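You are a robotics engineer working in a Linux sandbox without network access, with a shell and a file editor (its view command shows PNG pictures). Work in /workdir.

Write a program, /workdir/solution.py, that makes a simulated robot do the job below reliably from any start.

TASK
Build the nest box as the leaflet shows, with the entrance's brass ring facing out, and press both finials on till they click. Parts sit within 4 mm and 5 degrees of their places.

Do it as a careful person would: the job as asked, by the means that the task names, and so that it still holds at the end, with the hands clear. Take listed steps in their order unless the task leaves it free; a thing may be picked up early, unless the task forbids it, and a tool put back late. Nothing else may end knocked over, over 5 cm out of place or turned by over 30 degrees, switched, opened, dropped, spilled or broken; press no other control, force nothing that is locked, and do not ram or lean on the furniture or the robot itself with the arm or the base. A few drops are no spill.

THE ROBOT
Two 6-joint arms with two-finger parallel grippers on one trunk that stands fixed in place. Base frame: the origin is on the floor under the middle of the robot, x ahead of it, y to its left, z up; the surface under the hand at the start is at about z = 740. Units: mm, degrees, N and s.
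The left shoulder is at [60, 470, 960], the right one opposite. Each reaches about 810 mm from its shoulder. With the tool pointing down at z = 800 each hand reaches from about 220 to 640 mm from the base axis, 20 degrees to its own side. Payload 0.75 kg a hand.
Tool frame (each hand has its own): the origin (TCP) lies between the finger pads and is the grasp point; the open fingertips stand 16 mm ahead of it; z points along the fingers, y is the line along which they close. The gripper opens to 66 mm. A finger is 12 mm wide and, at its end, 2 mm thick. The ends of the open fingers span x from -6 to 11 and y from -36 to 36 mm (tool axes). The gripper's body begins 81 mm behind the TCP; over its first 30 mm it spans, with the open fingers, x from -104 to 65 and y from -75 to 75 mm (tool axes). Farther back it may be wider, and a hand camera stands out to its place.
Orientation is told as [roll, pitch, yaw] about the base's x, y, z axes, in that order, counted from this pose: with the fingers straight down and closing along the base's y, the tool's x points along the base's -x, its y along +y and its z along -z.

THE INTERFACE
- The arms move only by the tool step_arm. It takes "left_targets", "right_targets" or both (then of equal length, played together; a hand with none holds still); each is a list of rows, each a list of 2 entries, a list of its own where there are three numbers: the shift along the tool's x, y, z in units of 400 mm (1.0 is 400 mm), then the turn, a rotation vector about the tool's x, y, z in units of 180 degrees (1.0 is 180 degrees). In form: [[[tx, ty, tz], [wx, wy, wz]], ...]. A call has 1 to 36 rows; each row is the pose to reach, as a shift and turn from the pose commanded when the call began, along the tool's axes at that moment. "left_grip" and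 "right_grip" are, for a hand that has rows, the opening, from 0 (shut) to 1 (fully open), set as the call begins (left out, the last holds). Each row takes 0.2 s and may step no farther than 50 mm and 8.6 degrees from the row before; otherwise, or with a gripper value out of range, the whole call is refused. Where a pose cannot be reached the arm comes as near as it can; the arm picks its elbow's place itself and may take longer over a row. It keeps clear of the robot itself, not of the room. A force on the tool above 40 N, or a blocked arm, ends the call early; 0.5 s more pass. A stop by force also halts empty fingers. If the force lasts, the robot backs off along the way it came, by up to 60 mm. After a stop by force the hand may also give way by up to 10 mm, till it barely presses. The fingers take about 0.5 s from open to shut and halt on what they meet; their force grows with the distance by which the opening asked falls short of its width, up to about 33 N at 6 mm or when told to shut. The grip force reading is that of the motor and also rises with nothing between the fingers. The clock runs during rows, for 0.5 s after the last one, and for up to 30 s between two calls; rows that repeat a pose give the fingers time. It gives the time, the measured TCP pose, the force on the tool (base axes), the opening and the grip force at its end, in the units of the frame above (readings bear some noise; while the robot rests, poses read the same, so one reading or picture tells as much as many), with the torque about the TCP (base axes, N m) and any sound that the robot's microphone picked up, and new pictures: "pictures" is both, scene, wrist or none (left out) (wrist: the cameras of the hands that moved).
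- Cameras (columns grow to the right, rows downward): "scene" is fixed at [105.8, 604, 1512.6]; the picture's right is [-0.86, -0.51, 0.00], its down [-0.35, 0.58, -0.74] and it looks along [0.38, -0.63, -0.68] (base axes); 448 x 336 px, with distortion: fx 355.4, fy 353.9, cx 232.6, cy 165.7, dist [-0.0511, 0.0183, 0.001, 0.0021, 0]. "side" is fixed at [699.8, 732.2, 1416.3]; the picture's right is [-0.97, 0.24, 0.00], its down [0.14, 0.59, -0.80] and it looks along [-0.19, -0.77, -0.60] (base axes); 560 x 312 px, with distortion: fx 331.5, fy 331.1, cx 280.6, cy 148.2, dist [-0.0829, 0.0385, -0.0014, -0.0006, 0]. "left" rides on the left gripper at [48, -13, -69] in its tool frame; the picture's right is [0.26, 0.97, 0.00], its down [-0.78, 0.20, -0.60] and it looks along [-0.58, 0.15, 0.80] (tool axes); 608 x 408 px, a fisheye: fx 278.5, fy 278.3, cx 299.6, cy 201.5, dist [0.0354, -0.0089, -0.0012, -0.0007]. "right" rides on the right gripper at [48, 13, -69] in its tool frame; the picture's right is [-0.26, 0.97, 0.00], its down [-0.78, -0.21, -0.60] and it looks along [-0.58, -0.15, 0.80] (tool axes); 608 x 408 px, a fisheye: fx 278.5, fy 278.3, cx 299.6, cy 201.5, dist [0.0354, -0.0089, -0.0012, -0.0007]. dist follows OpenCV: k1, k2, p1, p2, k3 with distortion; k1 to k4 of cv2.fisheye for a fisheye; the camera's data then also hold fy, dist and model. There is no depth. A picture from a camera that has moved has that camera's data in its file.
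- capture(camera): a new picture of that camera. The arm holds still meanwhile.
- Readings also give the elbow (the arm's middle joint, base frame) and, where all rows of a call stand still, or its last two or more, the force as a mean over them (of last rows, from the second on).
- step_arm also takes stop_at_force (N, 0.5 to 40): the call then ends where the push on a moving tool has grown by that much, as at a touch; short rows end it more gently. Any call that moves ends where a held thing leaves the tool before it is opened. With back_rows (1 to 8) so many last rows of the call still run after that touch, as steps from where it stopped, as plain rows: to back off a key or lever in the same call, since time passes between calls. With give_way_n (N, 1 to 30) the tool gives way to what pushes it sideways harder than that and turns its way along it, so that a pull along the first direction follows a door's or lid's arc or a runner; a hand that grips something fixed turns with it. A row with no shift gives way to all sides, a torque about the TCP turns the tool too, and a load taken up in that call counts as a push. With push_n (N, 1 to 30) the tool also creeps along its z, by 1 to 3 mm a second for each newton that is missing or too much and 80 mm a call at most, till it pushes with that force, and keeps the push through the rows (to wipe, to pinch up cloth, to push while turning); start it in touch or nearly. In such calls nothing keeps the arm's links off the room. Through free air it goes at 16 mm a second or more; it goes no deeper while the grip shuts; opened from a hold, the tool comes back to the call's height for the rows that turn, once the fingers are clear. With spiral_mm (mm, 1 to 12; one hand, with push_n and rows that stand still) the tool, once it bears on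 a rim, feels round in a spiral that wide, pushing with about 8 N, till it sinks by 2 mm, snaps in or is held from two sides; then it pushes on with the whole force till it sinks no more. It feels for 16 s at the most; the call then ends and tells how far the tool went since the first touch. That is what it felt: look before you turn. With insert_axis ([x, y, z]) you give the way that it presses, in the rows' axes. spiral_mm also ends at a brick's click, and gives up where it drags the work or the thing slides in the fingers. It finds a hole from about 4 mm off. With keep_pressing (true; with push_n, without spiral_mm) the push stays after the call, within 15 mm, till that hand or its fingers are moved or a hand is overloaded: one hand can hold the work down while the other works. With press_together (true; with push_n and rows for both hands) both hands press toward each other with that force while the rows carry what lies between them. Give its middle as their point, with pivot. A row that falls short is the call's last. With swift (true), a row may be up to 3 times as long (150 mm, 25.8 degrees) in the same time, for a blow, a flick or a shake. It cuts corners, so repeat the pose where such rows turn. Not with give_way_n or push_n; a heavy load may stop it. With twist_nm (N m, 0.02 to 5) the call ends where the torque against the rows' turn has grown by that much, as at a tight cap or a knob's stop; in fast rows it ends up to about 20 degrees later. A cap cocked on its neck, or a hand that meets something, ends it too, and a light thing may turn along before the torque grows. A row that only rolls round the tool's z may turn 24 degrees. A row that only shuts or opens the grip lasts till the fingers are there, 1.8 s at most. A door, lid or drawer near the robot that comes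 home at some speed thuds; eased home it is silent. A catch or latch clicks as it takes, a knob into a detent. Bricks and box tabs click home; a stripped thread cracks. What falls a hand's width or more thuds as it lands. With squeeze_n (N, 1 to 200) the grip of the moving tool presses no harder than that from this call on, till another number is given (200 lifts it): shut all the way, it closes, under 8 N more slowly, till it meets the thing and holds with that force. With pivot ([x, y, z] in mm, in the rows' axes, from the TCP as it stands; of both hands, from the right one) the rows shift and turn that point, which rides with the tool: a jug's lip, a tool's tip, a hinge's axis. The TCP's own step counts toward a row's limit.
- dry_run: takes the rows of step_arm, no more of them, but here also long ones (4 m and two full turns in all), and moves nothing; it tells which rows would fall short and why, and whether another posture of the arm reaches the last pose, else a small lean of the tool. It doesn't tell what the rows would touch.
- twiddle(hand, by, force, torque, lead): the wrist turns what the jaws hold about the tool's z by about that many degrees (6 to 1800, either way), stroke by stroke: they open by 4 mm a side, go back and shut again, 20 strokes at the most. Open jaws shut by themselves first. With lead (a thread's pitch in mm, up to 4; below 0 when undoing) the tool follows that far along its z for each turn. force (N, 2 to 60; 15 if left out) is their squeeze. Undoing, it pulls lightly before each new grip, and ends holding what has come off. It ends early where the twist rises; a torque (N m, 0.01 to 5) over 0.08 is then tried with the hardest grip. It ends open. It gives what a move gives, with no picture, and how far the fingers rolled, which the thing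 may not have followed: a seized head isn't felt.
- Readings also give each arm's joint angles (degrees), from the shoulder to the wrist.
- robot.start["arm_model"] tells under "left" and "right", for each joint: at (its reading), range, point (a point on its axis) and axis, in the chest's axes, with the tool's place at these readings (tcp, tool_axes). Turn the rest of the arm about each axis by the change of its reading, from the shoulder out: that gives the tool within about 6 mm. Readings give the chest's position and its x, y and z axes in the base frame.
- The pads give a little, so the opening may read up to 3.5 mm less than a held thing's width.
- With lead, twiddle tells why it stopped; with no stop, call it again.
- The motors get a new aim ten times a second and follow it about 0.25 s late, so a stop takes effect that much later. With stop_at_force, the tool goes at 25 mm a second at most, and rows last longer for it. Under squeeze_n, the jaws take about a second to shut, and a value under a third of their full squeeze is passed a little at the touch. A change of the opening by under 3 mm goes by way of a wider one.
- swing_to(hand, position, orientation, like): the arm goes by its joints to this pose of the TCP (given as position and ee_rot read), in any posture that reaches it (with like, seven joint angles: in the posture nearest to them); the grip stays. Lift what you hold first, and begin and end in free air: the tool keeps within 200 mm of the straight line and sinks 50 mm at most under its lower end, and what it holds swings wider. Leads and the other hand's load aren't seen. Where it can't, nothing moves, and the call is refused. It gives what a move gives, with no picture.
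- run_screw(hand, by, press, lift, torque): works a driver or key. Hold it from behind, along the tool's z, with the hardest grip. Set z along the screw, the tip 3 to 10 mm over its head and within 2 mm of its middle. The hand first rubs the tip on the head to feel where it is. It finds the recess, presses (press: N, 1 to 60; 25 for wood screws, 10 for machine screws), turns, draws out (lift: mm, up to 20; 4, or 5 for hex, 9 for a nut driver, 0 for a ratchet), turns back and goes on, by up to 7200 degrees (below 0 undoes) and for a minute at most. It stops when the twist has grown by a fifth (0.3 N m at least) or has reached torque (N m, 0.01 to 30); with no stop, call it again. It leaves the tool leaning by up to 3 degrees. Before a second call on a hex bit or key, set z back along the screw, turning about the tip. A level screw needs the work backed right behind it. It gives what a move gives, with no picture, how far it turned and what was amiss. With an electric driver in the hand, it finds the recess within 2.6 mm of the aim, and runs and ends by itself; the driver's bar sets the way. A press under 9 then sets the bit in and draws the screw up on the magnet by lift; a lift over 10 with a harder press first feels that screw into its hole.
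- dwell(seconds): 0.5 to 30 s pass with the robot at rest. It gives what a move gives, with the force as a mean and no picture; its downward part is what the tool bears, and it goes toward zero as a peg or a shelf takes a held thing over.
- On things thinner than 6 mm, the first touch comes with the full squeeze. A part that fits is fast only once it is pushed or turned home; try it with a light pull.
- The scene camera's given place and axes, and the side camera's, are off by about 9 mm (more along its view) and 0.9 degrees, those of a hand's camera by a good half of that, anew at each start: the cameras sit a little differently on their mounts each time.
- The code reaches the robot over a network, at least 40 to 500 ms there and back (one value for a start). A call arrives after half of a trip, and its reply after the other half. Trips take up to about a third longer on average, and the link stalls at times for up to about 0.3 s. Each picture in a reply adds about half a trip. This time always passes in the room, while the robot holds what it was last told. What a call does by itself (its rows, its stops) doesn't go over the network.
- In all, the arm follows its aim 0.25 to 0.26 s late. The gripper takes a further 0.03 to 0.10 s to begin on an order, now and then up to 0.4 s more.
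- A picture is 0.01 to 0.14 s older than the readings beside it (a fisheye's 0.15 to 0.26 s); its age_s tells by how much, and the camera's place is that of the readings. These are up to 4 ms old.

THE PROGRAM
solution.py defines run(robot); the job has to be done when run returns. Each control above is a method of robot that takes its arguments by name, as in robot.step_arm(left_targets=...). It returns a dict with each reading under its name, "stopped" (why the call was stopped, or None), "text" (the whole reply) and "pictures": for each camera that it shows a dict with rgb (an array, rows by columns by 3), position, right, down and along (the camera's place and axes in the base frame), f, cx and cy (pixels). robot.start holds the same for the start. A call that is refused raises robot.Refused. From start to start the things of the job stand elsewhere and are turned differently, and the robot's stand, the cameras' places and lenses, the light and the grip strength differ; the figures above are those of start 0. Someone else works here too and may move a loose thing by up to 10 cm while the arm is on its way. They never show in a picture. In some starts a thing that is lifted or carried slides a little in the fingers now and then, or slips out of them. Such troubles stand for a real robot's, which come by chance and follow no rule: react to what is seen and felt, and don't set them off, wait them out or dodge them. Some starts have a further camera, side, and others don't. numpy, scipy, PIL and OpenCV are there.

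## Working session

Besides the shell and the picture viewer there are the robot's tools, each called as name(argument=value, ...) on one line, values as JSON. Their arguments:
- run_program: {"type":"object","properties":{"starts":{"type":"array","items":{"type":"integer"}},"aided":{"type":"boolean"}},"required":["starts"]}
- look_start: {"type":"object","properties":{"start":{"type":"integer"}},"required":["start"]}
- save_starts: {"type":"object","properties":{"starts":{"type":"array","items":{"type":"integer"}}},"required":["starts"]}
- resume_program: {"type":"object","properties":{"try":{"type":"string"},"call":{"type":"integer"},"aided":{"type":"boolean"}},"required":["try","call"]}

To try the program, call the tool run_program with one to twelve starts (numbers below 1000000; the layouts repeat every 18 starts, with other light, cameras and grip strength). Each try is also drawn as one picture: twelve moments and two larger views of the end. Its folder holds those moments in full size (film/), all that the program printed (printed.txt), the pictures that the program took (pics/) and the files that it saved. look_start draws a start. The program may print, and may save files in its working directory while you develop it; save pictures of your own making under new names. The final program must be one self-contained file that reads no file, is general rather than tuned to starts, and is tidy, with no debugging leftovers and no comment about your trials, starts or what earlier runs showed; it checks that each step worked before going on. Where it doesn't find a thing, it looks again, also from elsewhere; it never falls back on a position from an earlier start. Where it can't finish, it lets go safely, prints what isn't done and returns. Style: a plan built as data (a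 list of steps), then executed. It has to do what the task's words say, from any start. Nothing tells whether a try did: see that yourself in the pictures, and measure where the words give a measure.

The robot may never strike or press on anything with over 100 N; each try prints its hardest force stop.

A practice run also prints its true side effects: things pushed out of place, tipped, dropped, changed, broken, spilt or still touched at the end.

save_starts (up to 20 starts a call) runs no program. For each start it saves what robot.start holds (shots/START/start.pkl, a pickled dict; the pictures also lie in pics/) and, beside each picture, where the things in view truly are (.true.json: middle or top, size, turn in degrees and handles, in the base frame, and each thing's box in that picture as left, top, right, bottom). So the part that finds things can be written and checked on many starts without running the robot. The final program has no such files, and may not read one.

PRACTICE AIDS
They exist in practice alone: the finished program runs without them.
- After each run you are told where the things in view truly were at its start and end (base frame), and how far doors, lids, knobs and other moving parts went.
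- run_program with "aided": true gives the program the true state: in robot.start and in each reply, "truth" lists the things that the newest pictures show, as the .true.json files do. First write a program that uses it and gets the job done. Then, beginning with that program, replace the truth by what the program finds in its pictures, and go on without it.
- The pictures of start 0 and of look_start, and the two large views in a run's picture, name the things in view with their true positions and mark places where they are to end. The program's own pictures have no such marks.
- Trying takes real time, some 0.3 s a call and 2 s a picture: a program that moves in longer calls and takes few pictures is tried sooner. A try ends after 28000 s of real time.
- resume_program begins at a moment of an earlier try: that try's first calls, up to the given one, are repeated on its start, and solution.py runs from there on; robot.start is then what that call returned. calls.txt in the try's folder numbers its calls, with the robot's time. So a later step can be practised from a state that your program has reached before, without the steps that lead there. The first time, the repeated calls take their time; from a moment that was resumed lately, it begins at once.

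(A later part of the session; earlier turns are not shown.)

```bash
cd /workdir; cat src/d_world.py src/f_paths.py
```

```text
# ---------------------------------------------------------------- pictures

def camera_pose(picture):
    u, _, vt = np.linalg.svd(np.array([picture['right'], picture['down'], picture['along']], float).T)
    return pose(picture['position'], u @ vt)


class Shot:
    """A picture from a hand's fisheye camera."""

    def __init__(self, picture):
        self.rgb, self.k = picture['rgb'], picture['dist']
        self.focal = np.array([picture['f'], picture['fy']])
        self.centre = np.array([picture['cx'], picture['cy']])
        self.size = np.array(self.rgb.shape[1::-1])
        self.image = cv2.GaussianBlur(self.rgb.astype(np.float32), (0, 0), 0.6)
        self.image = 16 * np.sqrt(self.image + 20)
        self.blurred = {}

    def project(self, points):
        k = self.k
        r = np.hypot(points[..., 0], points[..., 1]) + 1e-9
        t = np.arctan2(r, points[..., 2])
        s = np.minimum(t * t, 2.0)
        scale = t * (1 + s * (k[0] + s * (k[1] + s * (k[2] + s * k[3])))) / r
        return points[..., :2] * scale[..., None] * self.focal + self.centre

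    def rays(self, pixels):
        k = self.k
        flat = (np.asarray(pixels, float) - self.centre) / self.focal
        t = d = norm(flat) + 1e-9
        for _ in range(6):
            s = t * t
            t = d / (1 + s * (k[0] + s * (k[1] + s * (k[2] + s * k[3]))))
        return np.concatenate([flat * (np.sin(t) / d)[..., None], np.cos(t)[..., None]], -1)

    def inside(self, pixels):
        return ((pixels > 4) & (pixels < self.size - 5)).all(-1) & (norm(pixels - self.centre) < 292)

    @staticmethod
    def sample(image, pixels):
        return cv2.remap(image, pixels.astype(np.float32), None, cv2.INTER_LINEAR)

    def grain(self, blur):
        """The edges' directions as doubled angles, as long as the edge is clear."""
        if not self.blurred:
            gx, gy = cv2.Sobel(self.image, -1, 1, 0) / 8, cv2.Sobel(self.image, -1, 0, 1) / 8
            power = (gx * gx + gy * gy).sum(2) + 50
            self.blurred[0] = np.dstack([(gx * gx - gy * gy).sum(2) / power, 2 * (gx * gy).sum(2) / power])
        if blur not in self.blurred:
            self.blurred[blur] = cv2.GaussianBlur(self.blurred[0], (0, 0), blur)
        return self.blurred[blur]

    def crossings(self, pixels, normals, reach):
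        """The offsets and strengths of the three clearest edges across each pixel."""
        steps = np.arange(-reach - 1, reach + 1.01, 0.5)
        line = pixels[:, None] + normals[:, None] * steps[:, None]
        along = (normals[:, ::-1] * [1.3, -1.3])[:, None]
        profile = sum(self.sample(self.image, line + k * along) for k in (-1, 0, 1)) / 3
        slope = norm(profile[:, 2:] - profile[:, :-2])
        a, b, c = slope[:, :-2], slope[:, 1:-1], slope[:, 2:]
        strength = np.where((b > a) & (b >= c) & (b > 3), b, 0)
        offset = steps[2:-2] + 0.25 * (a - c) / np.minimum(a - 2 * b + c, -1e-6)
        best = np.argsort(-strength, 1)[:, :3]
        return np.take_along_axis(offset, best, 1), np.take_along_axis(strength, best, 1)


class Trace:
    """The visible edge points of one shape in one picture, and how they move with its twist in the camera's frame."""

    def __init__(self, shot, shape, T, screens, step):
        points, tangents, self.edge = shape.outline(inv(T)[:3, 3], step)
        points, tangents = apply(T, points), tangents @ T[:3, :3].T
        self.pixels = shot.project(points)
        along = shot.project(points + 0.1 * tangents) - self.pixels
        keep = shot.inside(self.pixels) & (norm(along) * norm(points) > 0.02 * shot.focal[0]) & (norm(points) > 15)
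        for screen, back, margin in screens:
            if keep.any():
                keep[keep] = ~screen.hides(back[:3, 3], apply(back, points[keep]), margin)
        self.points, self.pixels, self.edge = points[keep], self.pixels[keep], self.edge[keep]
        self.normals = unit(along[keep, ::-1] * [-1, 1])
        flow = np.stack([shot.project(self.points + d) - self.pixels for d in 0.01 * np.eye(3)], -1) / 0.01
        self.flow = np.concatenate([flow, np.radians(np.cross(self.points[:, None], flow))], -1)
        self.rate = np.einsum('ni,nij->nj', self.normals, self.flow)
        self.weight = 1 / (1 + np.bincount(self.edge)[self.edge] / 5.0) if keep.any() else np.zeros(0)

    def __len__(self):
        return len(self.edge)

    def spread(self, doubt):
        """By how many pixels the edges may be off, given the twist's covariance."""
        return math.sqrt(max(0.0, np.percentile(((self.rate @ doubt) * self.rate).sum(1), 85)))

    def match(self, moved, width):
        miss = self.offsets - moved[:, None]
        trust = self.strengths ** 2 / (self.strengths ** 2 + 50) / (1 + (miss / width) ** 2) ** 2
        rows, best = np.arange(len(miss)), trust.argmax(1)
        return self.offsets[rows, best], trust[rows, best] * self.weight


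def root(covariance):
    values, vectors = np.linalg.eigh(covariance)
    return vectors * np.sqrt(values.clip(0))


def sweep(shot, traces, doubt, spread):
    """Searches the twist, drawn from the covariance doubt, that lays the traces on the picture's edges."""
    pick = slice(None, None, 1 + sum(map(len, traces)) // 350)
    pixels, normals, flow = (np.concatenate([getattr(t, key) for t in traces])[pick]
                             for key in ('pixels', 'normals', 'flow'))
    doubled = np.stack([normals[:, 0] ** 2 - normals[:, 1] ** 2, 2 * normals[:, 0] * normals[:, 1]], -1)
    scale = root(doubt)
    flow = (flow.reshape(-1, 6) @ scale).T.astype(np.float32)
    random = np.random.default_rng(0)
    best, size = np.zeros((1, 6)), 1.3
    while True:
        blur = 4 if size * spread > 8 else 2 if size * spread > 2.5 else 1
        count = 700 if len(best) > 1 else int(min(4000, 500 + 200 * spread))
        tries = best[random.integers(len(best), size=count)] + size * random.normal(size=(count, 6))
        tries[:len(best)] = best
        places = (tries.astype(np.float32) @ flow).reshape(count, -1, 2) + pixels.astype(np.float32)
        seen = shot.sample(shot.grain(blur), places).reshape(count, -1) @ doubled.ravel().astype(np.float32)
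        score = seen / len(pixels) * blur ** 0.7 - 0.004 * (tries ** 2).sum(1)
        best = tries[np.argsort(-score)[:12]]
        if size * spread < 0.8:
            return scale @ best[0]
        size *= 0.55


# ---------------------------------------------------------------- what is where

ON_TABLE = np.array([1, 1, 0.02, 0.01, 0.01, 1])


class Body:
    """A thing whose pose is given in its holder's frame: the room, an arm's tool or another body."""

    def __init__(self, kind, first):
        self.kind, self.shape, self.slot = kind, SHAPES[kind], slice(first, first + 6)
        self.holder, self.local = None, np.eye(4)
        self.fit, self.seen, self.home = 0.0, 0, None

    def pose(self):
        if self.holder is None:
            return self.local
        return (self.holder.tool() if isinstance(self.holder, Arm) else self.holder.pose()) @ self.local

    def middle(self):
        return apply(self.pose(), self.shape.middle)

    def carrier(self):
        return self.holder.carrier() if isinstance(self.holder, Body) else self.holder

    def sway(self, size):
        J = np.zeros((6, size)) if self.holder is None else self.holder.sway(size)
        J[:, self.slot] = adjoint(self.pose())
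        return J


class World:
    """A Kalman filter over the arms' errors and the bodies' poses, fed by edges in the hands' pictures."""

    def __init__(self, start):
        self.arms = [Arm(name, start, i * len(ARM_DOUBT)) for i, name in enumerate(('left', 'right'))]
        self.cov = np.diag(np.tile(ARM_DOUBT, 2) ** 2)
        self.bodies = []

    def other(self, arm):
        return self.arms[arm is self.arms[0]]

    def of_kind(self, *kinds):
        return [body for body in self.bodies if body.kind in kinds]

    def add(self, kind, local, doubt, holder=None):
        body = Body(kind, len(self.cov))
        self.cov = np.pad(self.cov, (0, 6))
        self.bodies.append(body)
        self.put(body, local, doubt, holder)
        return body

    def put(self, body, local, doubt, holder=None, about=None):
        body.local, body.holder = local, holder
        self.cov[body.slot], self.cov[:, body.slot] = 0, 0
        self.loosen(body, doubt, about)

    def loosen(self, body, doubt, about=None):
        """Adds doubt, given in the frame about that rides with the body."""
        A = np.eye(6) if about is None else adjoint(about)
        self.cov[body.slot, body.slot] += A @ np.diag(np.square(doubt)) @ A.T

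    def hand_over(self, body, holder):
        """Gives the body a new holder and leaves it where it is."""
        size, T = len(self.cov), body.pose()
        J = body.sway(size) - (0 if holder is None else holder.sway(size))
        F = np.eye(size)
        F[body.slot] = adjoint(inv(T)) @ J
        self.cov = F @ self.cov @ F.T
        body.holder, body.local = holder, np.eye(4)
        body.local = inv(body.pose()) @ T

    def read(self, reply):
        for arm in self.arms:
            before = arm.q
            arm.read(reply)
            keep = math.exp(-np.abs(arm.q - before).max() / 25 - 0.03)
            rows = np.arange(arm.slot.start, arm.slot.stop)[WOBBLE]
            arm.error[WOBBLE] *= keep
            self.cov[rows] *= keep
            self.cov[:, rows] *= keep
            self.cov[rows, rows] += (1 - keep ** 2) * ARM_DOUBT[WOBBLE] ** 2

    def state(self):
        return [arm.error for arm in self.arms], [body.local for body in self.bodies]

    def set_state(self, state, change):
        for arm, error in zip(self.arms, state[0]):
            arm.error = error + change[arm.slot]
        for body, local in zip(self.bodies, state[1]):
            body.local = local @ nudge(change[body.slot])

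    def link(self, arm, body):
        """How the body's twist in the arm's camera frame follows from the state; None stands for the room."""
        size = len(self.cov)
        J = (0 if body is None else body.sway(size)) - arm.sway(size)
        J = adjoint(inv(arm.camera())) @ J
        J[:, arm.slot][:, MOUNT] -= np.eye(6)
        return J

    def screens(self, arm, camera=None):
        """All that may hide something from the arm's camera."""
        other, C = self.other(arm), arm.camera() if camera is None else camera
        things = [(body.shape, body.pose(), -0.25) for body in self.bodies]
        things += [(shape, T, 1.0) for shape, T in arm.hand(C @ inv(arm.mount()), arm.width)[:2]]
        things += [(shape, T, 2.0) for shape, T in other.hand(other.tool(), other.width) + other.links(other.q)]
        return [(shape, inv(T) @ C, margin) for shape, T, margin in things]

    def traces(self, arm, shot, bodies, step=0.014):
        back, screens, found = inv(arm.camera()), self.screens(arm), {}
        for body in bodies:
            if isinstance(body, Body):
                found[body] = Trace(shot, body.shape, back @ body.pose(), screens, step)
            else:
                shape, T = arm.hand(inv(arm.mount()), arm.width)[body]
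                found[body] = Trace(shot, shape, T, [s for s in screens if s[2] < 0 or s[2] > 1], 2 * step)
        return {body: trace for body, trace in found.items() if len(trace) >= 8}

    def adjust(self, arm, shot, bodies, guess, widths):
        """Fits the state to the edges of these bodies (0 and 1 are the arm's fingers), starting from guess."""
        state, size = self.state(), len(self.cov)
        change, cov, traces = guess, self.cov, {}
        for width in widths:
            self.set_state(state, change)
            traces = self.traces(arm, shot, bodies)
            if not traces:
                break
            links = {body: self.link(arm, body if isinstance(body, Body) else arm) for body in traces}
            discount_crowded(list(traces.values()))
            for trace in traces.values():
                trace.offsets, trace.strengths = shot.crossings(trace.pixels, trace.normals, max(3, int(3 * width)))
            start = change
            for _ in range(4):
                H, g = np.zeros((size, size)), np.zeros(size)
                for body, trace in traces.items():
                    A = links[body]
                    moved = trace.rate @ (A @ (change - start))
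                    offset, trust = trace.match(moved, width)
                    weighted = trace.rate.T * trust / max(0.5, 0.5 * width) ** 2
                    H += A.T @ (weighted @ trace.rate) @ A
                    g += A.T @ (weighted @ offset)
                    near = (np.abs(trace.offsets - moved[:, None]) < 1) & (trace.strengths > 4)
                    trace.fit = np.average(near.any(1), weights=trace.clear)
                cov = np.linalg.solve(np.eye(size) + self.cov @ H, self.cov)
                change = cov @ (g + H @ start)
        self.set_state(state, np.zeros(size))
        return change, (cov + cov.T) / 2, traces

    def see(self, arm, shot, least=0.5):
        """Takes in a picture. Each body in view gets a fit: the share of its edges that were found."""
        state, change, cov = self.state(), np.zeros(len(self.cov)), self.cov
        traces = self.traces(arm, shot, [0, 1] + self.bodies, 0.025)
        links = {body: self.link(arm, body if isinstance(body, Body) else arm) for body in traces}
        room = self.link(arm, None)
        fingers = [body for body in (0, 1) if body in traces]
        standing = [body for body in traces if body not in fingers and body.carrier() is None
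                    and traces[body].spread((links[body] - room) @ cov @ (links[body] - room).T) < 4]
        groups = [fingers, standing] + [[body] for body in traces if body not in fingers]
        for group in filter(None, groups):
            A = links[max(group, key=lambda body: len(traces[body]))]
            doubt = A @ cov @ A.T
            spread = np.median([traces[body].spread(doubt) for body in group])
            if spread > 1.2:
                self.set_state(state, change)
                now = list(self.traces(arm, shot, group, 0.02).values())
                if now:
                    twist = sweep(shot, now, doubt, spread)
                    info = sum(t.rate.T @ t.rate / len(t) for t in now) * 8
                    gain = cov @ A.T @ np.linalg.solve(np.eye(6) + info @ doubt, info)
                    change = change + cov @ A.T @ np.linalg.solve(doubt + 1e-6 * np.eye(6), twist)
                    cov = cov - gain @ A @ cov
        self.set_state(state, np.zeros(len(cov)))
        change, cov, traces = self.adjust(arm, shot, list(traces), change, (2.0, 1.2, 0.8))
        good = [body for body, trace in traces.items() if trace.fit >= least]
        for body in self.bodies:
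            body.fit, body.seen = (traces[body].fit, len(traces[body])) if body in traces else (0.0, 0)
        if len(good) < len(traces):
            change, cov, _ = self.adjust(arm, shot, good, change, (1.2, 0.8))
        if good:
            self.set_state(state, change)
            self.cov = cov
        return good


def discount_crowded(traces):
    """Edges that run side by side within a few pixels blur into each other and count for little."""
    pixels, normals = (np.concatenate([getattr(t, key) for t in traces]) for key in ('pixels', 'normals'))
    edge = np.concatenate([t.edge + 1000 * k for k, t in enumerate(traces)])
    i, j = cKDTree(pixels).query_pairs(4.0, output_type='ndarray').T
    across = np.abs(((pixels[j] - pixels[i]) * normals[i]).sum(1))
    close = (edge[i] != edge[j]) & (np.abs((normals[i] * normals[j]).sum(1)) > 0.85) & (across > 0.7) & (across < 3)
    clear = np.ones(len(edge))
    clear[i[close]] = clear[j[close]] = 0.1
    for trace, part in zip(traces, np.split(clear, np.cumsum([len(t) for t in traces])[:-1])):
        trace.clear, trace.weight = part, trace.weight * part


# ---------------------------------------------------------------- free paths

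BEAM = Shape().box((-200, -650, 700), (175, 650, 830), edges=False).finish(40)


def gap_between(a, A, b, B, within):
    if norm(apply(A, a.middle) - apply(B, b.middle)) > a.radius + b.radius + within:
        return within
    T = inv(B) @ A
    corners = apply(T, a.corners)
    if (corners.min(0) > b.high + within).any() or (corners.max(0) < b.low - within).any():
        return within
    return min(b.gap(apply(T, a.skin), within), a.gap(apply(inv(T), b.skin), within))


class Room:
    """What one arm has to keep clear of; load lists what rides with its tool."""

    def __init__(self, world, arm, ignore=(), with_other=True):
        self.arm = arm
        bodies = [body for body in world.bodies if body not in ignore]
        self.things = [(body.shape, body.pose(), 0.0) for body in bodies if body.carrier() is not arm]
        self.things.append((BEAM, np.eye(4), 10.0))
        self.load = [(body.shape, inv(arm.tool()) @ body.pose()) for body in bodies if body.carrier() is arm]
        if with_other:
            other = world.other(arm)
            self.things += [(s, T, 25.0) for s, T in other.hand(other.tool(), other.width) + other.links(other.q)]

    def gap(self, movers, within=30.0, enough=-1e9):
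        middles = np.array([apply(T, shape.middle) for shape, T, _ in self.things])
        radii = np.array([shape.radius + extra for shape, _, extra in self.things])
        for shape, T in movers:
            within = min(within, (shape.corners @ T[2, :3]).min() + T[2, 3] - TABLE)
            for i in np.nonzero(norm(middles - apply(T, shape.middle)) < radii + shape.radius + within)[0]:
                thing, place, extra = self.things[i]
                within = min(within, gap_between(shape, T, thing, place, max(0.0, within + extra)) - extra)
                if within < enough:
                    return within
        return within

    def gap_at(self, q, width, within=30.0, enough=-1e9):
        T = self.arm.tool(q)
        movers = [(shape, T @ local) for shape, local in self.load] + self.arm.hand(T, width) + self.arm.links(q)
        return self.gap(movers, within, enough)

    def passable(self, a, b, width, ends):
        """Whether the straight way in joint space is free; less room is asked for near the tight ends."""
        length, gone = max(1.0, travel_length(b - a)), 0.0
        while gone < length:
            q = a + (b - a) * gone / length
            needed = min([18.0] + [gap - 3 + 0.12 * travel_length(q - end) for end, gap in ends])
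            gap = self.gap_at(q, width, 60.0, needed)
            if gap < needed:
                return False
            gone += max(8.0, gap - needed + 8)
        return True

    def route(self, start, goal, width):
        """Joint angles to pass through on a free way to goal."""
        arm, random = self.arm, np.random.default_rng(0)
        ends = [(q, self.gap_at(q, width)) for q in (start, goal)]
        trees = [[[start]], [[goal]]]
        if self.passable(start, goal, width, ends):
            return [goal]
        for attempt in range(260):
            mine, theirs = trees[attempt % 2], trees[1 - attempt % 2]
            branch = mine[0 if attempt < 8 else random.integers(len(mine))]
            if attempt < 8:
                q = arm.solve(shifted(arm.tool(branch[-1]), UP * (50 + 45 * (attempt // 2))))
            else:
                q = branch[-1] + random.uniform(0, 0.7) * (theirs[0][0] - branch[-1]) * random.integers(2)
                q = np.clip(q + random.normal([0, -12, 0, 0, 0, 0], [8, 12, 12, 12, 15, 12]), LOWEST, HIGHEST)
            if q is None or not self.passable(branch[-1], q, width, ends):
                continue
            mine.append(branch + [q])
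            for other in sorted(theirs, key=lambda way: travel_length(np.diff([q] + way[::-1], axis=0)).sum())[:3]:
                if self.passable(q, other[-1], width, ends):
                    way = mine[-1] + other[::-1]
                    return (way[::-1] if attempt % 2 else way)[1:]
        raise Trouble('no free way for the %s arm' % arm.name)


def travel_length(change):
    """About how far the hand's outermost point goes with this change of the joints."""
    return norm(change * LEVER) * 1.2


def vantage(world, arm, points, distance, cost=None, shun=()):
    """Joint angles from which the arm's camera sees the points well. cost rates the direction of view."""
    points = np.atleast_2d(points)
    centre, eye = points.mean(0), arm.mount()[:3, 3]
    straight = math.degrees(math.atan2(*(centre - arm.shoulder)[1::-1]))
    ray = unit([-0.36, 0.1 * -arm.side, 1.0])
    options = []
    for heading, tilt, roll, far in itertools.product(range(-80, 81, 20), range(-15, 76, 15), (0, 150, -150, 75, -75),
                                                      (1.0, 1.3, 1.7, 2.3)):
        R = aim((0, 0, 0), straight + heading, tilt, roll)[:3, :3]
        q = arm.solve(pose(centre - R @ (eye + ray * distance * far), R), 3)
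        if q is not None and all(R @ ray @ old < 0.94 for old in shun):
            price = 30 * (far - 1) + travel_length(q - arm.q) / 60 + (cost(R @ ray) if cost else 0)
            options.append((price, q))
    room, best = Room(world, arm), (math.inf, None)
    for price, q in sorted(options, key=lambda option: option[0])[:300]:
        if price > best[0]:
            break
        if room.gap_at(q, OPEN, 25.0, 24.0) > 24:
            C = arm.camera(q)
            local = apply(inv(C), points)
            hidden = np.zeros(len(points), bool)
            for shape, back, margin in world.screens(arm, C):
                hidden |= shape.hides(back[:3, 3], apply(back, local), margin)
            best = min(best, (price + 120 * hidden.mean(), q), key=lambda option: option[0])
    return best[1]
```

```bash
cd /workdir; cat src/g_drive.py src/h_grips.py
```

```text
# ---------------------------------------------------------------- driving the arms

FRICTION = np.array([0.16, 1.1, 0.33, 0.25, 0.25, 0.2])
RUN, LEAST_RUN = 16.0, np.array([0.35, 0.6, 0.5, 0.0, 0.5, 0.0])
STIFFNESS = np.array([12.0, 12.0, 14.0, 3.0, 4.0, 2.0])


def miss_of(T, goal):
    return np.concatenate([goal[:3, 3] - T[:3, 3], turn_of(goal[:3, :3] @ T[:3, :3].T)])


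def stray(T, goal, points, axis):
    """How far the points, which ride with the tool, lie from where they would be at goal: across axis and along it."""
    off = apply(T @ inv(goal), points).reshape(-1, 3) - points
    return norm(off - np.outer(off @ axis, axis)).max(), (off @ axis).mean()


class Driver:
    """Moves the arms. Each joint trails its command by its friction, so the command leads by that much."""

    def __init__(self, robot):
        self.robot, self.world = robot, World(robot.start)
        self.reply = robot.start
        for arm in self.world.arms:
            arm.command, arm.heading = arm.q.copy(), np.zeros(6)

    def call(self, name, **arguments):
        self.reply = getattr(self.robot, name)(**arguments)
        self.world.read(self.reply)
        return self.reply

    def send(self, arm, commands, width=None, rest=0, **extra):
        """Plays joint commands as rows; tells whether they all ran."""
        rows, before = [], arm.command
        for q in commands:
            step = inv(arm.chain(before)[2]) @ arm.chain(q)[2]
            count = int(max(norm(step[:3, 3]) / 42, norm(turn_of(step)) / 7.5, np.abs(q - before).max() / 12)) + 1
            rows += list(np.linspace(before, q, count + 1)[1:])
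            before = q
        rows += [before] * rest
        for part in np.array_split(rows, 1 + (len(rows) - 1) // 36):
            back = inv(arm.chain(arm.command)[2])
            targets = [twist_of(back @ arm.chain(q)[2]) for q in part]
            arguments = {arm.name + '_targets': [[(t[:3] / 400).tolist(), (t[3:] / 180).tolist()] for t in targets]}
            if width is not None:
                arguments[arm.name + '_grip'] = min(1.0, width / OPEN)
            reply = self.call('step_arm', **arguments, **extra)
            arm.command = part[-1]
            if reply['stopped'] or any('out of reach' in key for key in reply):
                arm.command, arm.heading = arm.q.copy(), np.zeros(6)
                return False
        return True

    def follow(self, arm, path, width=None, rest=0, trust=0.8):
        """Takes the joints through the angles in path, and learns by the share trust from where they end."""
        commands, mark = [], arm.command - arm.heading * FRICTION
        for q in path:
            going = np.abs(q - mark) > 0.15
            arm.heading = np.where(going, np.sign(q - mark), arm.heading)
            mark = np.where(going, q, mark)
            commands.append(q + arm.heading * FRICTION)
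        if not self.send(arm, commands, width, rest):
            return False
        arm.command = arm.command + trust * (arm.q + arm.heading * FRICTION - arm.command)
        return True

    def travel(self, arm, goal, width=None, ignore=()):
        """Goes to the joint angles goal through free air."""
        wide = arm.width if width is None else max(width, arm.width)
        way = [arm.q] + Room(self.world, arm, ignore).route(arm.q, goal, wide)
        path = []
        for a, b in zip(way, way[1:]):
            count = 2 + int(max(travel_length(b - a) / 38, np.abs(b - a).max() / 7))
            part = np.arange(1, count + 1) / count
            path += list(a + (b - a) * (part - 0.6 * np.sin(2 * math.pi * part) / (2 * math.pi))[:, None])
        if not self.follow(arm, path, width, rest=1):
            raise Trouble('the %s arm was stopped on its way' % arm.name)

    @staticmethod
    def line(arm, start, goal, step):
        count = 1 + int(max(norm(goal[:3, 3] - start[:3, 3]), 3 * norm(turn_of(inv(start) @ goal))) / step - 0.01)
        path = [arm.solve(blend(start, goal, i / count), -4) for i in range(1, count + 1)]
        if any(q is None for q in path):
            raise Trouble('the %s arm cannot reach' % arm.name)
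        return path

    def glide(self, arm, goal, step=12.0, start=None, **how):
        """Takes the tool straight to the pose goal."""
        return self.follow(arm, self.line(arm, arm.tool() if start is None else start, goal, step), **how)

    def run_up(self, arm, goal, axis, trust):
        """Backs off and comes to goal along axis in even steps, so that each joint stops alike every time."""
        q, far = self.line(arm, shifted(goal, -2 * RUN * axis), goal, RUN)[::-1][:2]
        way, pushing = q - far, arm.rates(q, goal[:3, 3])[:3].T @ axis + [0.1, 0, 0, 0, 0, 0]
        idle = np.abs(way) < LEAST_RUN
        aside = idle * LEAST_RUN * np.sign(np.where(np.abs(way) > 0.5 * LEAST_RUN, way, pushing))
        path = [q - way * ~idle * left - aside * max(0, 2 * left - 1) for left in (1, 1, 0.75, 0.5, 0.25, 0)]
        self.follow(arm, path, trust=trust)

    def push(self, arm, force, point):
        """Commands the joints so far past where they are that the tool presses with this force at point."""
        torque = np.degrees(arm.rates(arm.q, point)[:3].T @ force) / 1000
        arm.heading = np.where(np.abs(torque) > 0.1 * STIFFNESS, np.sign(torque), 0)
        goal = arm.q + arm.heading * FRICTION + torque / STIFFNESS
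        return self.send(arm, np.linspace(arm.command, goal, 3)[1:], rest=1)

    def relax(self, arm):
        arm.heading = np.zeros(6)
        self.send(arm, [arm.q])

    def grip(self, arm, width, **extra):
        self.send(arm, [], width, rest=3, **extra)

    def look(self, arm):
        shot = Shot(self.robot.capture(camera=arm.name)['pictures'][arm.name])
        self.world.see(arm, shot)
        return shot


# ---------------------------------------------------------------- grips and places

X, Y = np.eye(3)[:2]
PAD = np.array([3.0, 0.0, 8.0])


class Grip:
    """The tool's pose in a part's frame. A loose grip will only do to bring the part nearer."""

    def __init__(self, T, width, price, loose, spare):
        self.T, self.width, self.price, self.loose = T, width, price, loose
        self.open, self.loosed = min(OPEN, width + spare), width + 8


def pinches(point, closing, ahead, tilts, width, price=0.0, loose=False, spare=16):
    grips = []
    for tilt, y in itertools.product(tilts, (closing, -closing)):
        z = turn(closing * tilt) @ ahead
        T = pose(point, np.array([np.cross(y, z), y, z]).T) @ pose(-PAD)
        grips.append(Grip(T, width, price + (tilt / 40) ** 2, loose, spare))
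    return grips


def around(point, tilts, width, **how):
    return [g for yaw in range(0, 360, 15) for g in pinches(point, rz(yaw) @ Y, -UP, tilts, width, **how)]


TILTS = (0, 12, -12, 24, -24, 36, -36, 48, -48, 60, -60, 72, -72)
WALL_GRIPS = [g for x, z in itertools.product((0, 16, -16), (119, 127))
              for g in pinches((x, 0, z), Y, -UP, TILTS, 8, abs(x) / 20 + (z - 119) / 8)]
GRIPS = {
    'post': [g for closing in (X, Y) for g in pinches((0, 0, 106), closing, -UP, TILTS, 28)],
    'wall': WALL_GRIPS, 'entrance': WALL_GRIPS,
    'gable': pinches((0, 0, 42), Y, -UP, TILTS, 24) + around((0, 0, 84), (20, 40, 60), 7.7, price=3, loose=True),
    'roof': [g for end, z in itertools.product((1, -1), (25, 55, 85))
             for g in pinches((-79 * end, 0, z), Y, end * X, TILTS, 10, 3 + abs(z - 55) / 60)]
    + [g for end, inset in itertools.product((1, -1), (2, 12))
       for g in pinches((0, 0, 55 + end * (55 - inset)), Y, -end * UP, TILTS, 10, 1 - inset / 12)],
    'ridge': [g for x in (0, 25, -25, 65, -65)
              for g in pinches((x, 0, 14), Y, -UP, TILTS, 46, (x / 25) ** 2, loose=abs(x) > 30)],
    'finial': around((0, 0, 13), (0, 15, 30, 45, 60), 22),
    'perch': pinches((-19, 0, 4), Y, -UP, (-14, -24, -36), 13.2)
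    + pinches((-19, 0, 4), Y, -UP, (0, 18, 36, -50), 13.2, loose=True),
    'floor': [g for quarter, y in itertools.product(range(0, 360, 90), (PITCH, -PITCH))
              for g in pinches(rz(quarter) @ [72, y, 18], rz(quarter) @ X, -UP, (0, 12, -12, 24, -24), 16, spare=8)],
}
HALF_TURN = [np.eye(4), pose(R=rz(180))]
SAME = {
    'floor': [np.eye(4)], 'post': [np.eye(4)], 'entrance': [np.eye(4)], 'wall': HALF_TURN, 'gable': HALF_TURN,
    'ridge': HALF_TURN, 'roof': HALF_TURN + [pose((0, 0, 110), rx(180)) @ T for T in HALF_TURN],
    'finial': [pose(R=rz(a)) for a in range(0, 360, 15)], 'perch': [pose(R=rx(a)) for a in range(0, 360, 15)],
}


class Place:
    """Where a part sits in the floor board's frame. It goes in along axis by depth; its points meet parts of the
    kind onto."""

    def __init__(self, kind, T, axis, depth, points, onto):
        self.kind, self.T, self.axis, self.depth, self.onto = kind, T, unit(axis), depth, onto
        self.mouth = apply(T, points) - self.axis * depth

    def at(self, out):
        return shifted(self.T, -self.axis * out)

    def frame(self, world):
        """The floor board's pose, bent to suit where the mating parts truly stand."""
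        floor = world.of_kind('floor')[0]
        mates = [body for body in world.of_kind(self.onto) if body.home is not None]
        if not mates:
            return floor.pose()
        mates = [min(mates, key=lambda body: norm(apply(body.home, body.shape.middle) - p)) for p in self.mouth]
        found = np.array([apply(mate.local @ inv(mate.home), p) for mate, p in zip(mates, self.mouth)])
        R = turn(np.degrees(np.cross(unit(self.mouth[-1] - self.mouth[0]), unit(found[-1] - found[0]))))
        return floor.pose() @ pose(found.mean(0), R) @ pose(-self.mouth.mean(0))


def post_place(x, y):
    return Place('post', pose((x * PITCH, y * PITCH, 18), rz(math.degrees(math.atan2(y, x)) + 135)), -UP, 16,
                 [(0, 0, -16)], None)


def wall_place(kind, yaw):
    return Place(kind, pose(R=rz(yaw)) @ pose((0, -PITCH, 18)), -UP, 140, [(46, 0, 0), (-46, 0, 0)], 'post')


def gable_place(x):
    return Place('gable', pose((x * PITCH, 0, 158), rz(90)), -UP, 12, [(PITCH, 0, 0), (-PITCH, 0, 0)], 'post')


def roof_place(y):
    out, up = unit([0, y, 1]), unit([0, -y, 1])
    T = pose([0, y * 53.9, 190.1] + 5 * out - 55 * up, np.array([np.cross(out, up), out, up]).T)
    return Place('roof', T, -out, 15, [(PITCH, -5, 55), (-PITCH, -5, 55)], 'gable')


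def finial_place(x):
    return Place('finial', pose((x * PITCH, 0, 251)), -UP, 10, [(0, 0, 0)], 'gable')


PERCH_PLACE = Place('perch', pose((-60, 0, 78)), X, 16, [(16, 0, 0)], 'entrance')
RIDGE_PLACE = Place('ridge', pose((0, 0, 229)), -UP, 32, [(PITCH, 0, 0), (-PITCH, 0, 0)], 'gable')
REACH_BACK, LIFT, HOVER = 50.0, 40.0, 3.0


def backed(T, part=1.0):
    """Where the hand waits before it takes the grip T, and where it goes after letting go."""
    T = np.array(T)
    way = unit(0.6 * UP - T[..., :3, 2])
    T[..., :3, 3] += part * REACH_BACK * way
    return T


class Station:
    """Where a hand takes or leaves a part. Each of the ways is a row of the part's poses that ends at rest."""

    def __init__(self, world, part, ways, tight=False):
        self.world, self.part, self.ways, self.tight = world, part, np.array(ways), tight
        self.grips, self.known, self.rooms = GRIPS[part.kind], {}, {}
        tools = self.ways[:, ::-1, None] @ np.array([grip.T for grip in self.grips])
        self.tools = np.concatenate([tools, backed(tools[:, :1], 0.4), backed(tools[:, :1])], 1)
        self.price = {arm: arm.strain(self.tools).max(1) for arm in world.arms}

    def fits(self, arm, T, width):
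        if arm not in self.rooms:
            self.rooms[arm] = Room(self.world, arm, [self.part], with_other=False)
        room, hand = self.rooms[arm], arm.hand(T, width)
        return room.gap(hand[:2], 2.0, 0.8) >= 0.8 and room.gap(hand[2:] + arm.links(arm.solve(T)), 9.0, 8.0) >= 8

    def free(self, arm, way, number):
        """Whether the arm and its hand are clear of everything with this grip."""
        if (arm, way, number) not in self.known:
            grip = self.grips[number]
            width = grip.loosed if self.tight else grip.open
            self.known[arm, way, number] = all(self.fits(arm, T, width) for T in self.tools[way, :, number])
        return self.known[arm, way, number]


def resting(world, part, T):
    return Station(world, part, [[shifted(T, UP * LIFT) @ same, T @ same] for same in SAME[part.kind]])


def seat(world, part, place, frame):
    outs = (place.depth + HOVER + RUN, place.depth / 2, 0)
    return Station(world, part, [[frame @ place.at(out) @ same for out in outs] for same in SAME[part.kind]], True)


Move = collections.namedtuple('Move', 'price part arm grip way')


def prices(source, target, loose):
    extra = [grip.price if loose or not grip.loose else np.inf for grip in source.grips]
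    return np.array([source.price[arm][0] + target.price[arm] + extra for arm in source.world.arms])


def cheapest(source, target, loose=False, limit=1000):
    """The best move from source to target in one grip, or None."""
    total = prices(source, target, loose)
    for index in np.argsort(total, None)[:min(limit, np.isfinite(total).sum())]:
        side, way, number = np.unravel_index(index, total.shape)
        arm = source.world.arms[side]
        if source.free(arm, 0, number) and target.free(arm, way, number):
            return Move(total[side, way, number], source.part, arm, source.grips[number], way)
    return None


# ---------------------------------------------------------------- room on the table

LYING = {'perch': 6.6, 'gable': 0.0, 'ridge': 0.0, 'finial': 0.0}
SITE = np.array([365.0, 35.0])


def footprint(shape, *poses):
    return cv2.convexHull(np.vstack([apply(T, shape.corners)[:, :2] for T in poses]).astype(np.float32))[:, 0]


def apart(a, b):
    """About how far two convex outlines lie apart; below 0 where they overlap."""
    ways = unit(np.vstack([np.roll(outline, 1, 0) - outline for outline in (a, b)])[:, ::-1] * [1, -1])
    a, b = a @ ways.T, b @ ways.T
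    return np.maximum(a.min(0) - b.max(0), b.min(0) - a.max(0)).max()


def on_table(world, outline, margin):
    return all(cv2.pointPolygonTest(world.table, (float(x), float(y)), True) >= margin for x, y in outline)


def site_for(world):
    """Where both arms can work on the floor board, and it has few things in its way."""
    floor, best = world.of_kind('floor')[0], (math.inf, None)
    outlines = {body: footprint(body.shape, body.pose()) for body in world.bodies if body is not floor}
    for x, y in itertools.product(range(330, 500, 10), range(-40, 121, 10)):
        T = pose((x, y, TABLE))
        there, swept = footprint(floor.shape, T), footprint(floor.shape, floor.pose(), T)
        if on_table(world, there, 2):
            price = (((x, y) - SITE) ** 2 / [900, 400]).sum()
            for body, outline in outlines.items():
                if body.kind in LYING:
                    price += 1.5 * in_way(body, outline, there, swept)
                else:
                    price += max(0.0, 25 - apart(outline, there)) ** 2 / 60 + 100 * (apart(outline, swept) < 0)
            best = min(best, (price, T), key=lambda option: option[0])
    if best[1] is None:
        raise Trouble('no room on the table to build')
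    return best[1]


def in_way(body, outline, there, swept):
    return apart(outline, swept) < 12 or apart(outline, there) < (50 if body.kind == 'gable' else 12)


def staging(world, part, place, frame, keep_clear):
    """A move that sets the part down on the table where it can be taken for its place, and that spot."""
    source, target = resting(world, part, part.pose()), seat(world, part, place, frame)
    others = [footprint(body.shape, body.pose()) for body in world.bodies if body is not part]
    yaws = {'finial': [0], 'perch': [-30, 0, 30]}.get(part.kind, range(0, 180, 30))
    spots = []
    for x, y, yaw in itertools.product(range(280, 541, 30), range(-480, 481, 30), yaws):
        T = pose((x, y, TABLE + LYING[part.kind]), rz(yaw))
        outline = footprint(part.shape, T)
        if on_table(world, outline, 12) and all(apart(outline, area) > 55 for area in keep_clear):
            room = min(apart(outline, other) for other in others)
            if room > 22:
                spots.append((norm(T[:2, 3] - part.middle()[:2]) / 200 + 60 / room, T))
    rated = []
    for price, T in sorted(spots, key=lambda spot: spot[0])[:400:1 if len(SAME[part.kind]) < 5 else 3]:
        spot = resting(world, part, T)
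        rated.append((price + prices(source, spot, True).min() + prices(spot, target, False).min(), price, spot, T))
    best = (math.inf, None, None)
    for least, price, spot, T in sorted(rated, key=lambda option: option[0])[:120]:
        if least + 1 >= best[0]:
            break
        first = cheapest(source, spot, True, 200)
        second = first and cheapest(spot, target, False, 200)
        if second and price + first.price + second.price < best[0]:
            best = (price + first.price + second.price, first, T @ SAME[part.kind][first.way])
    return best
```

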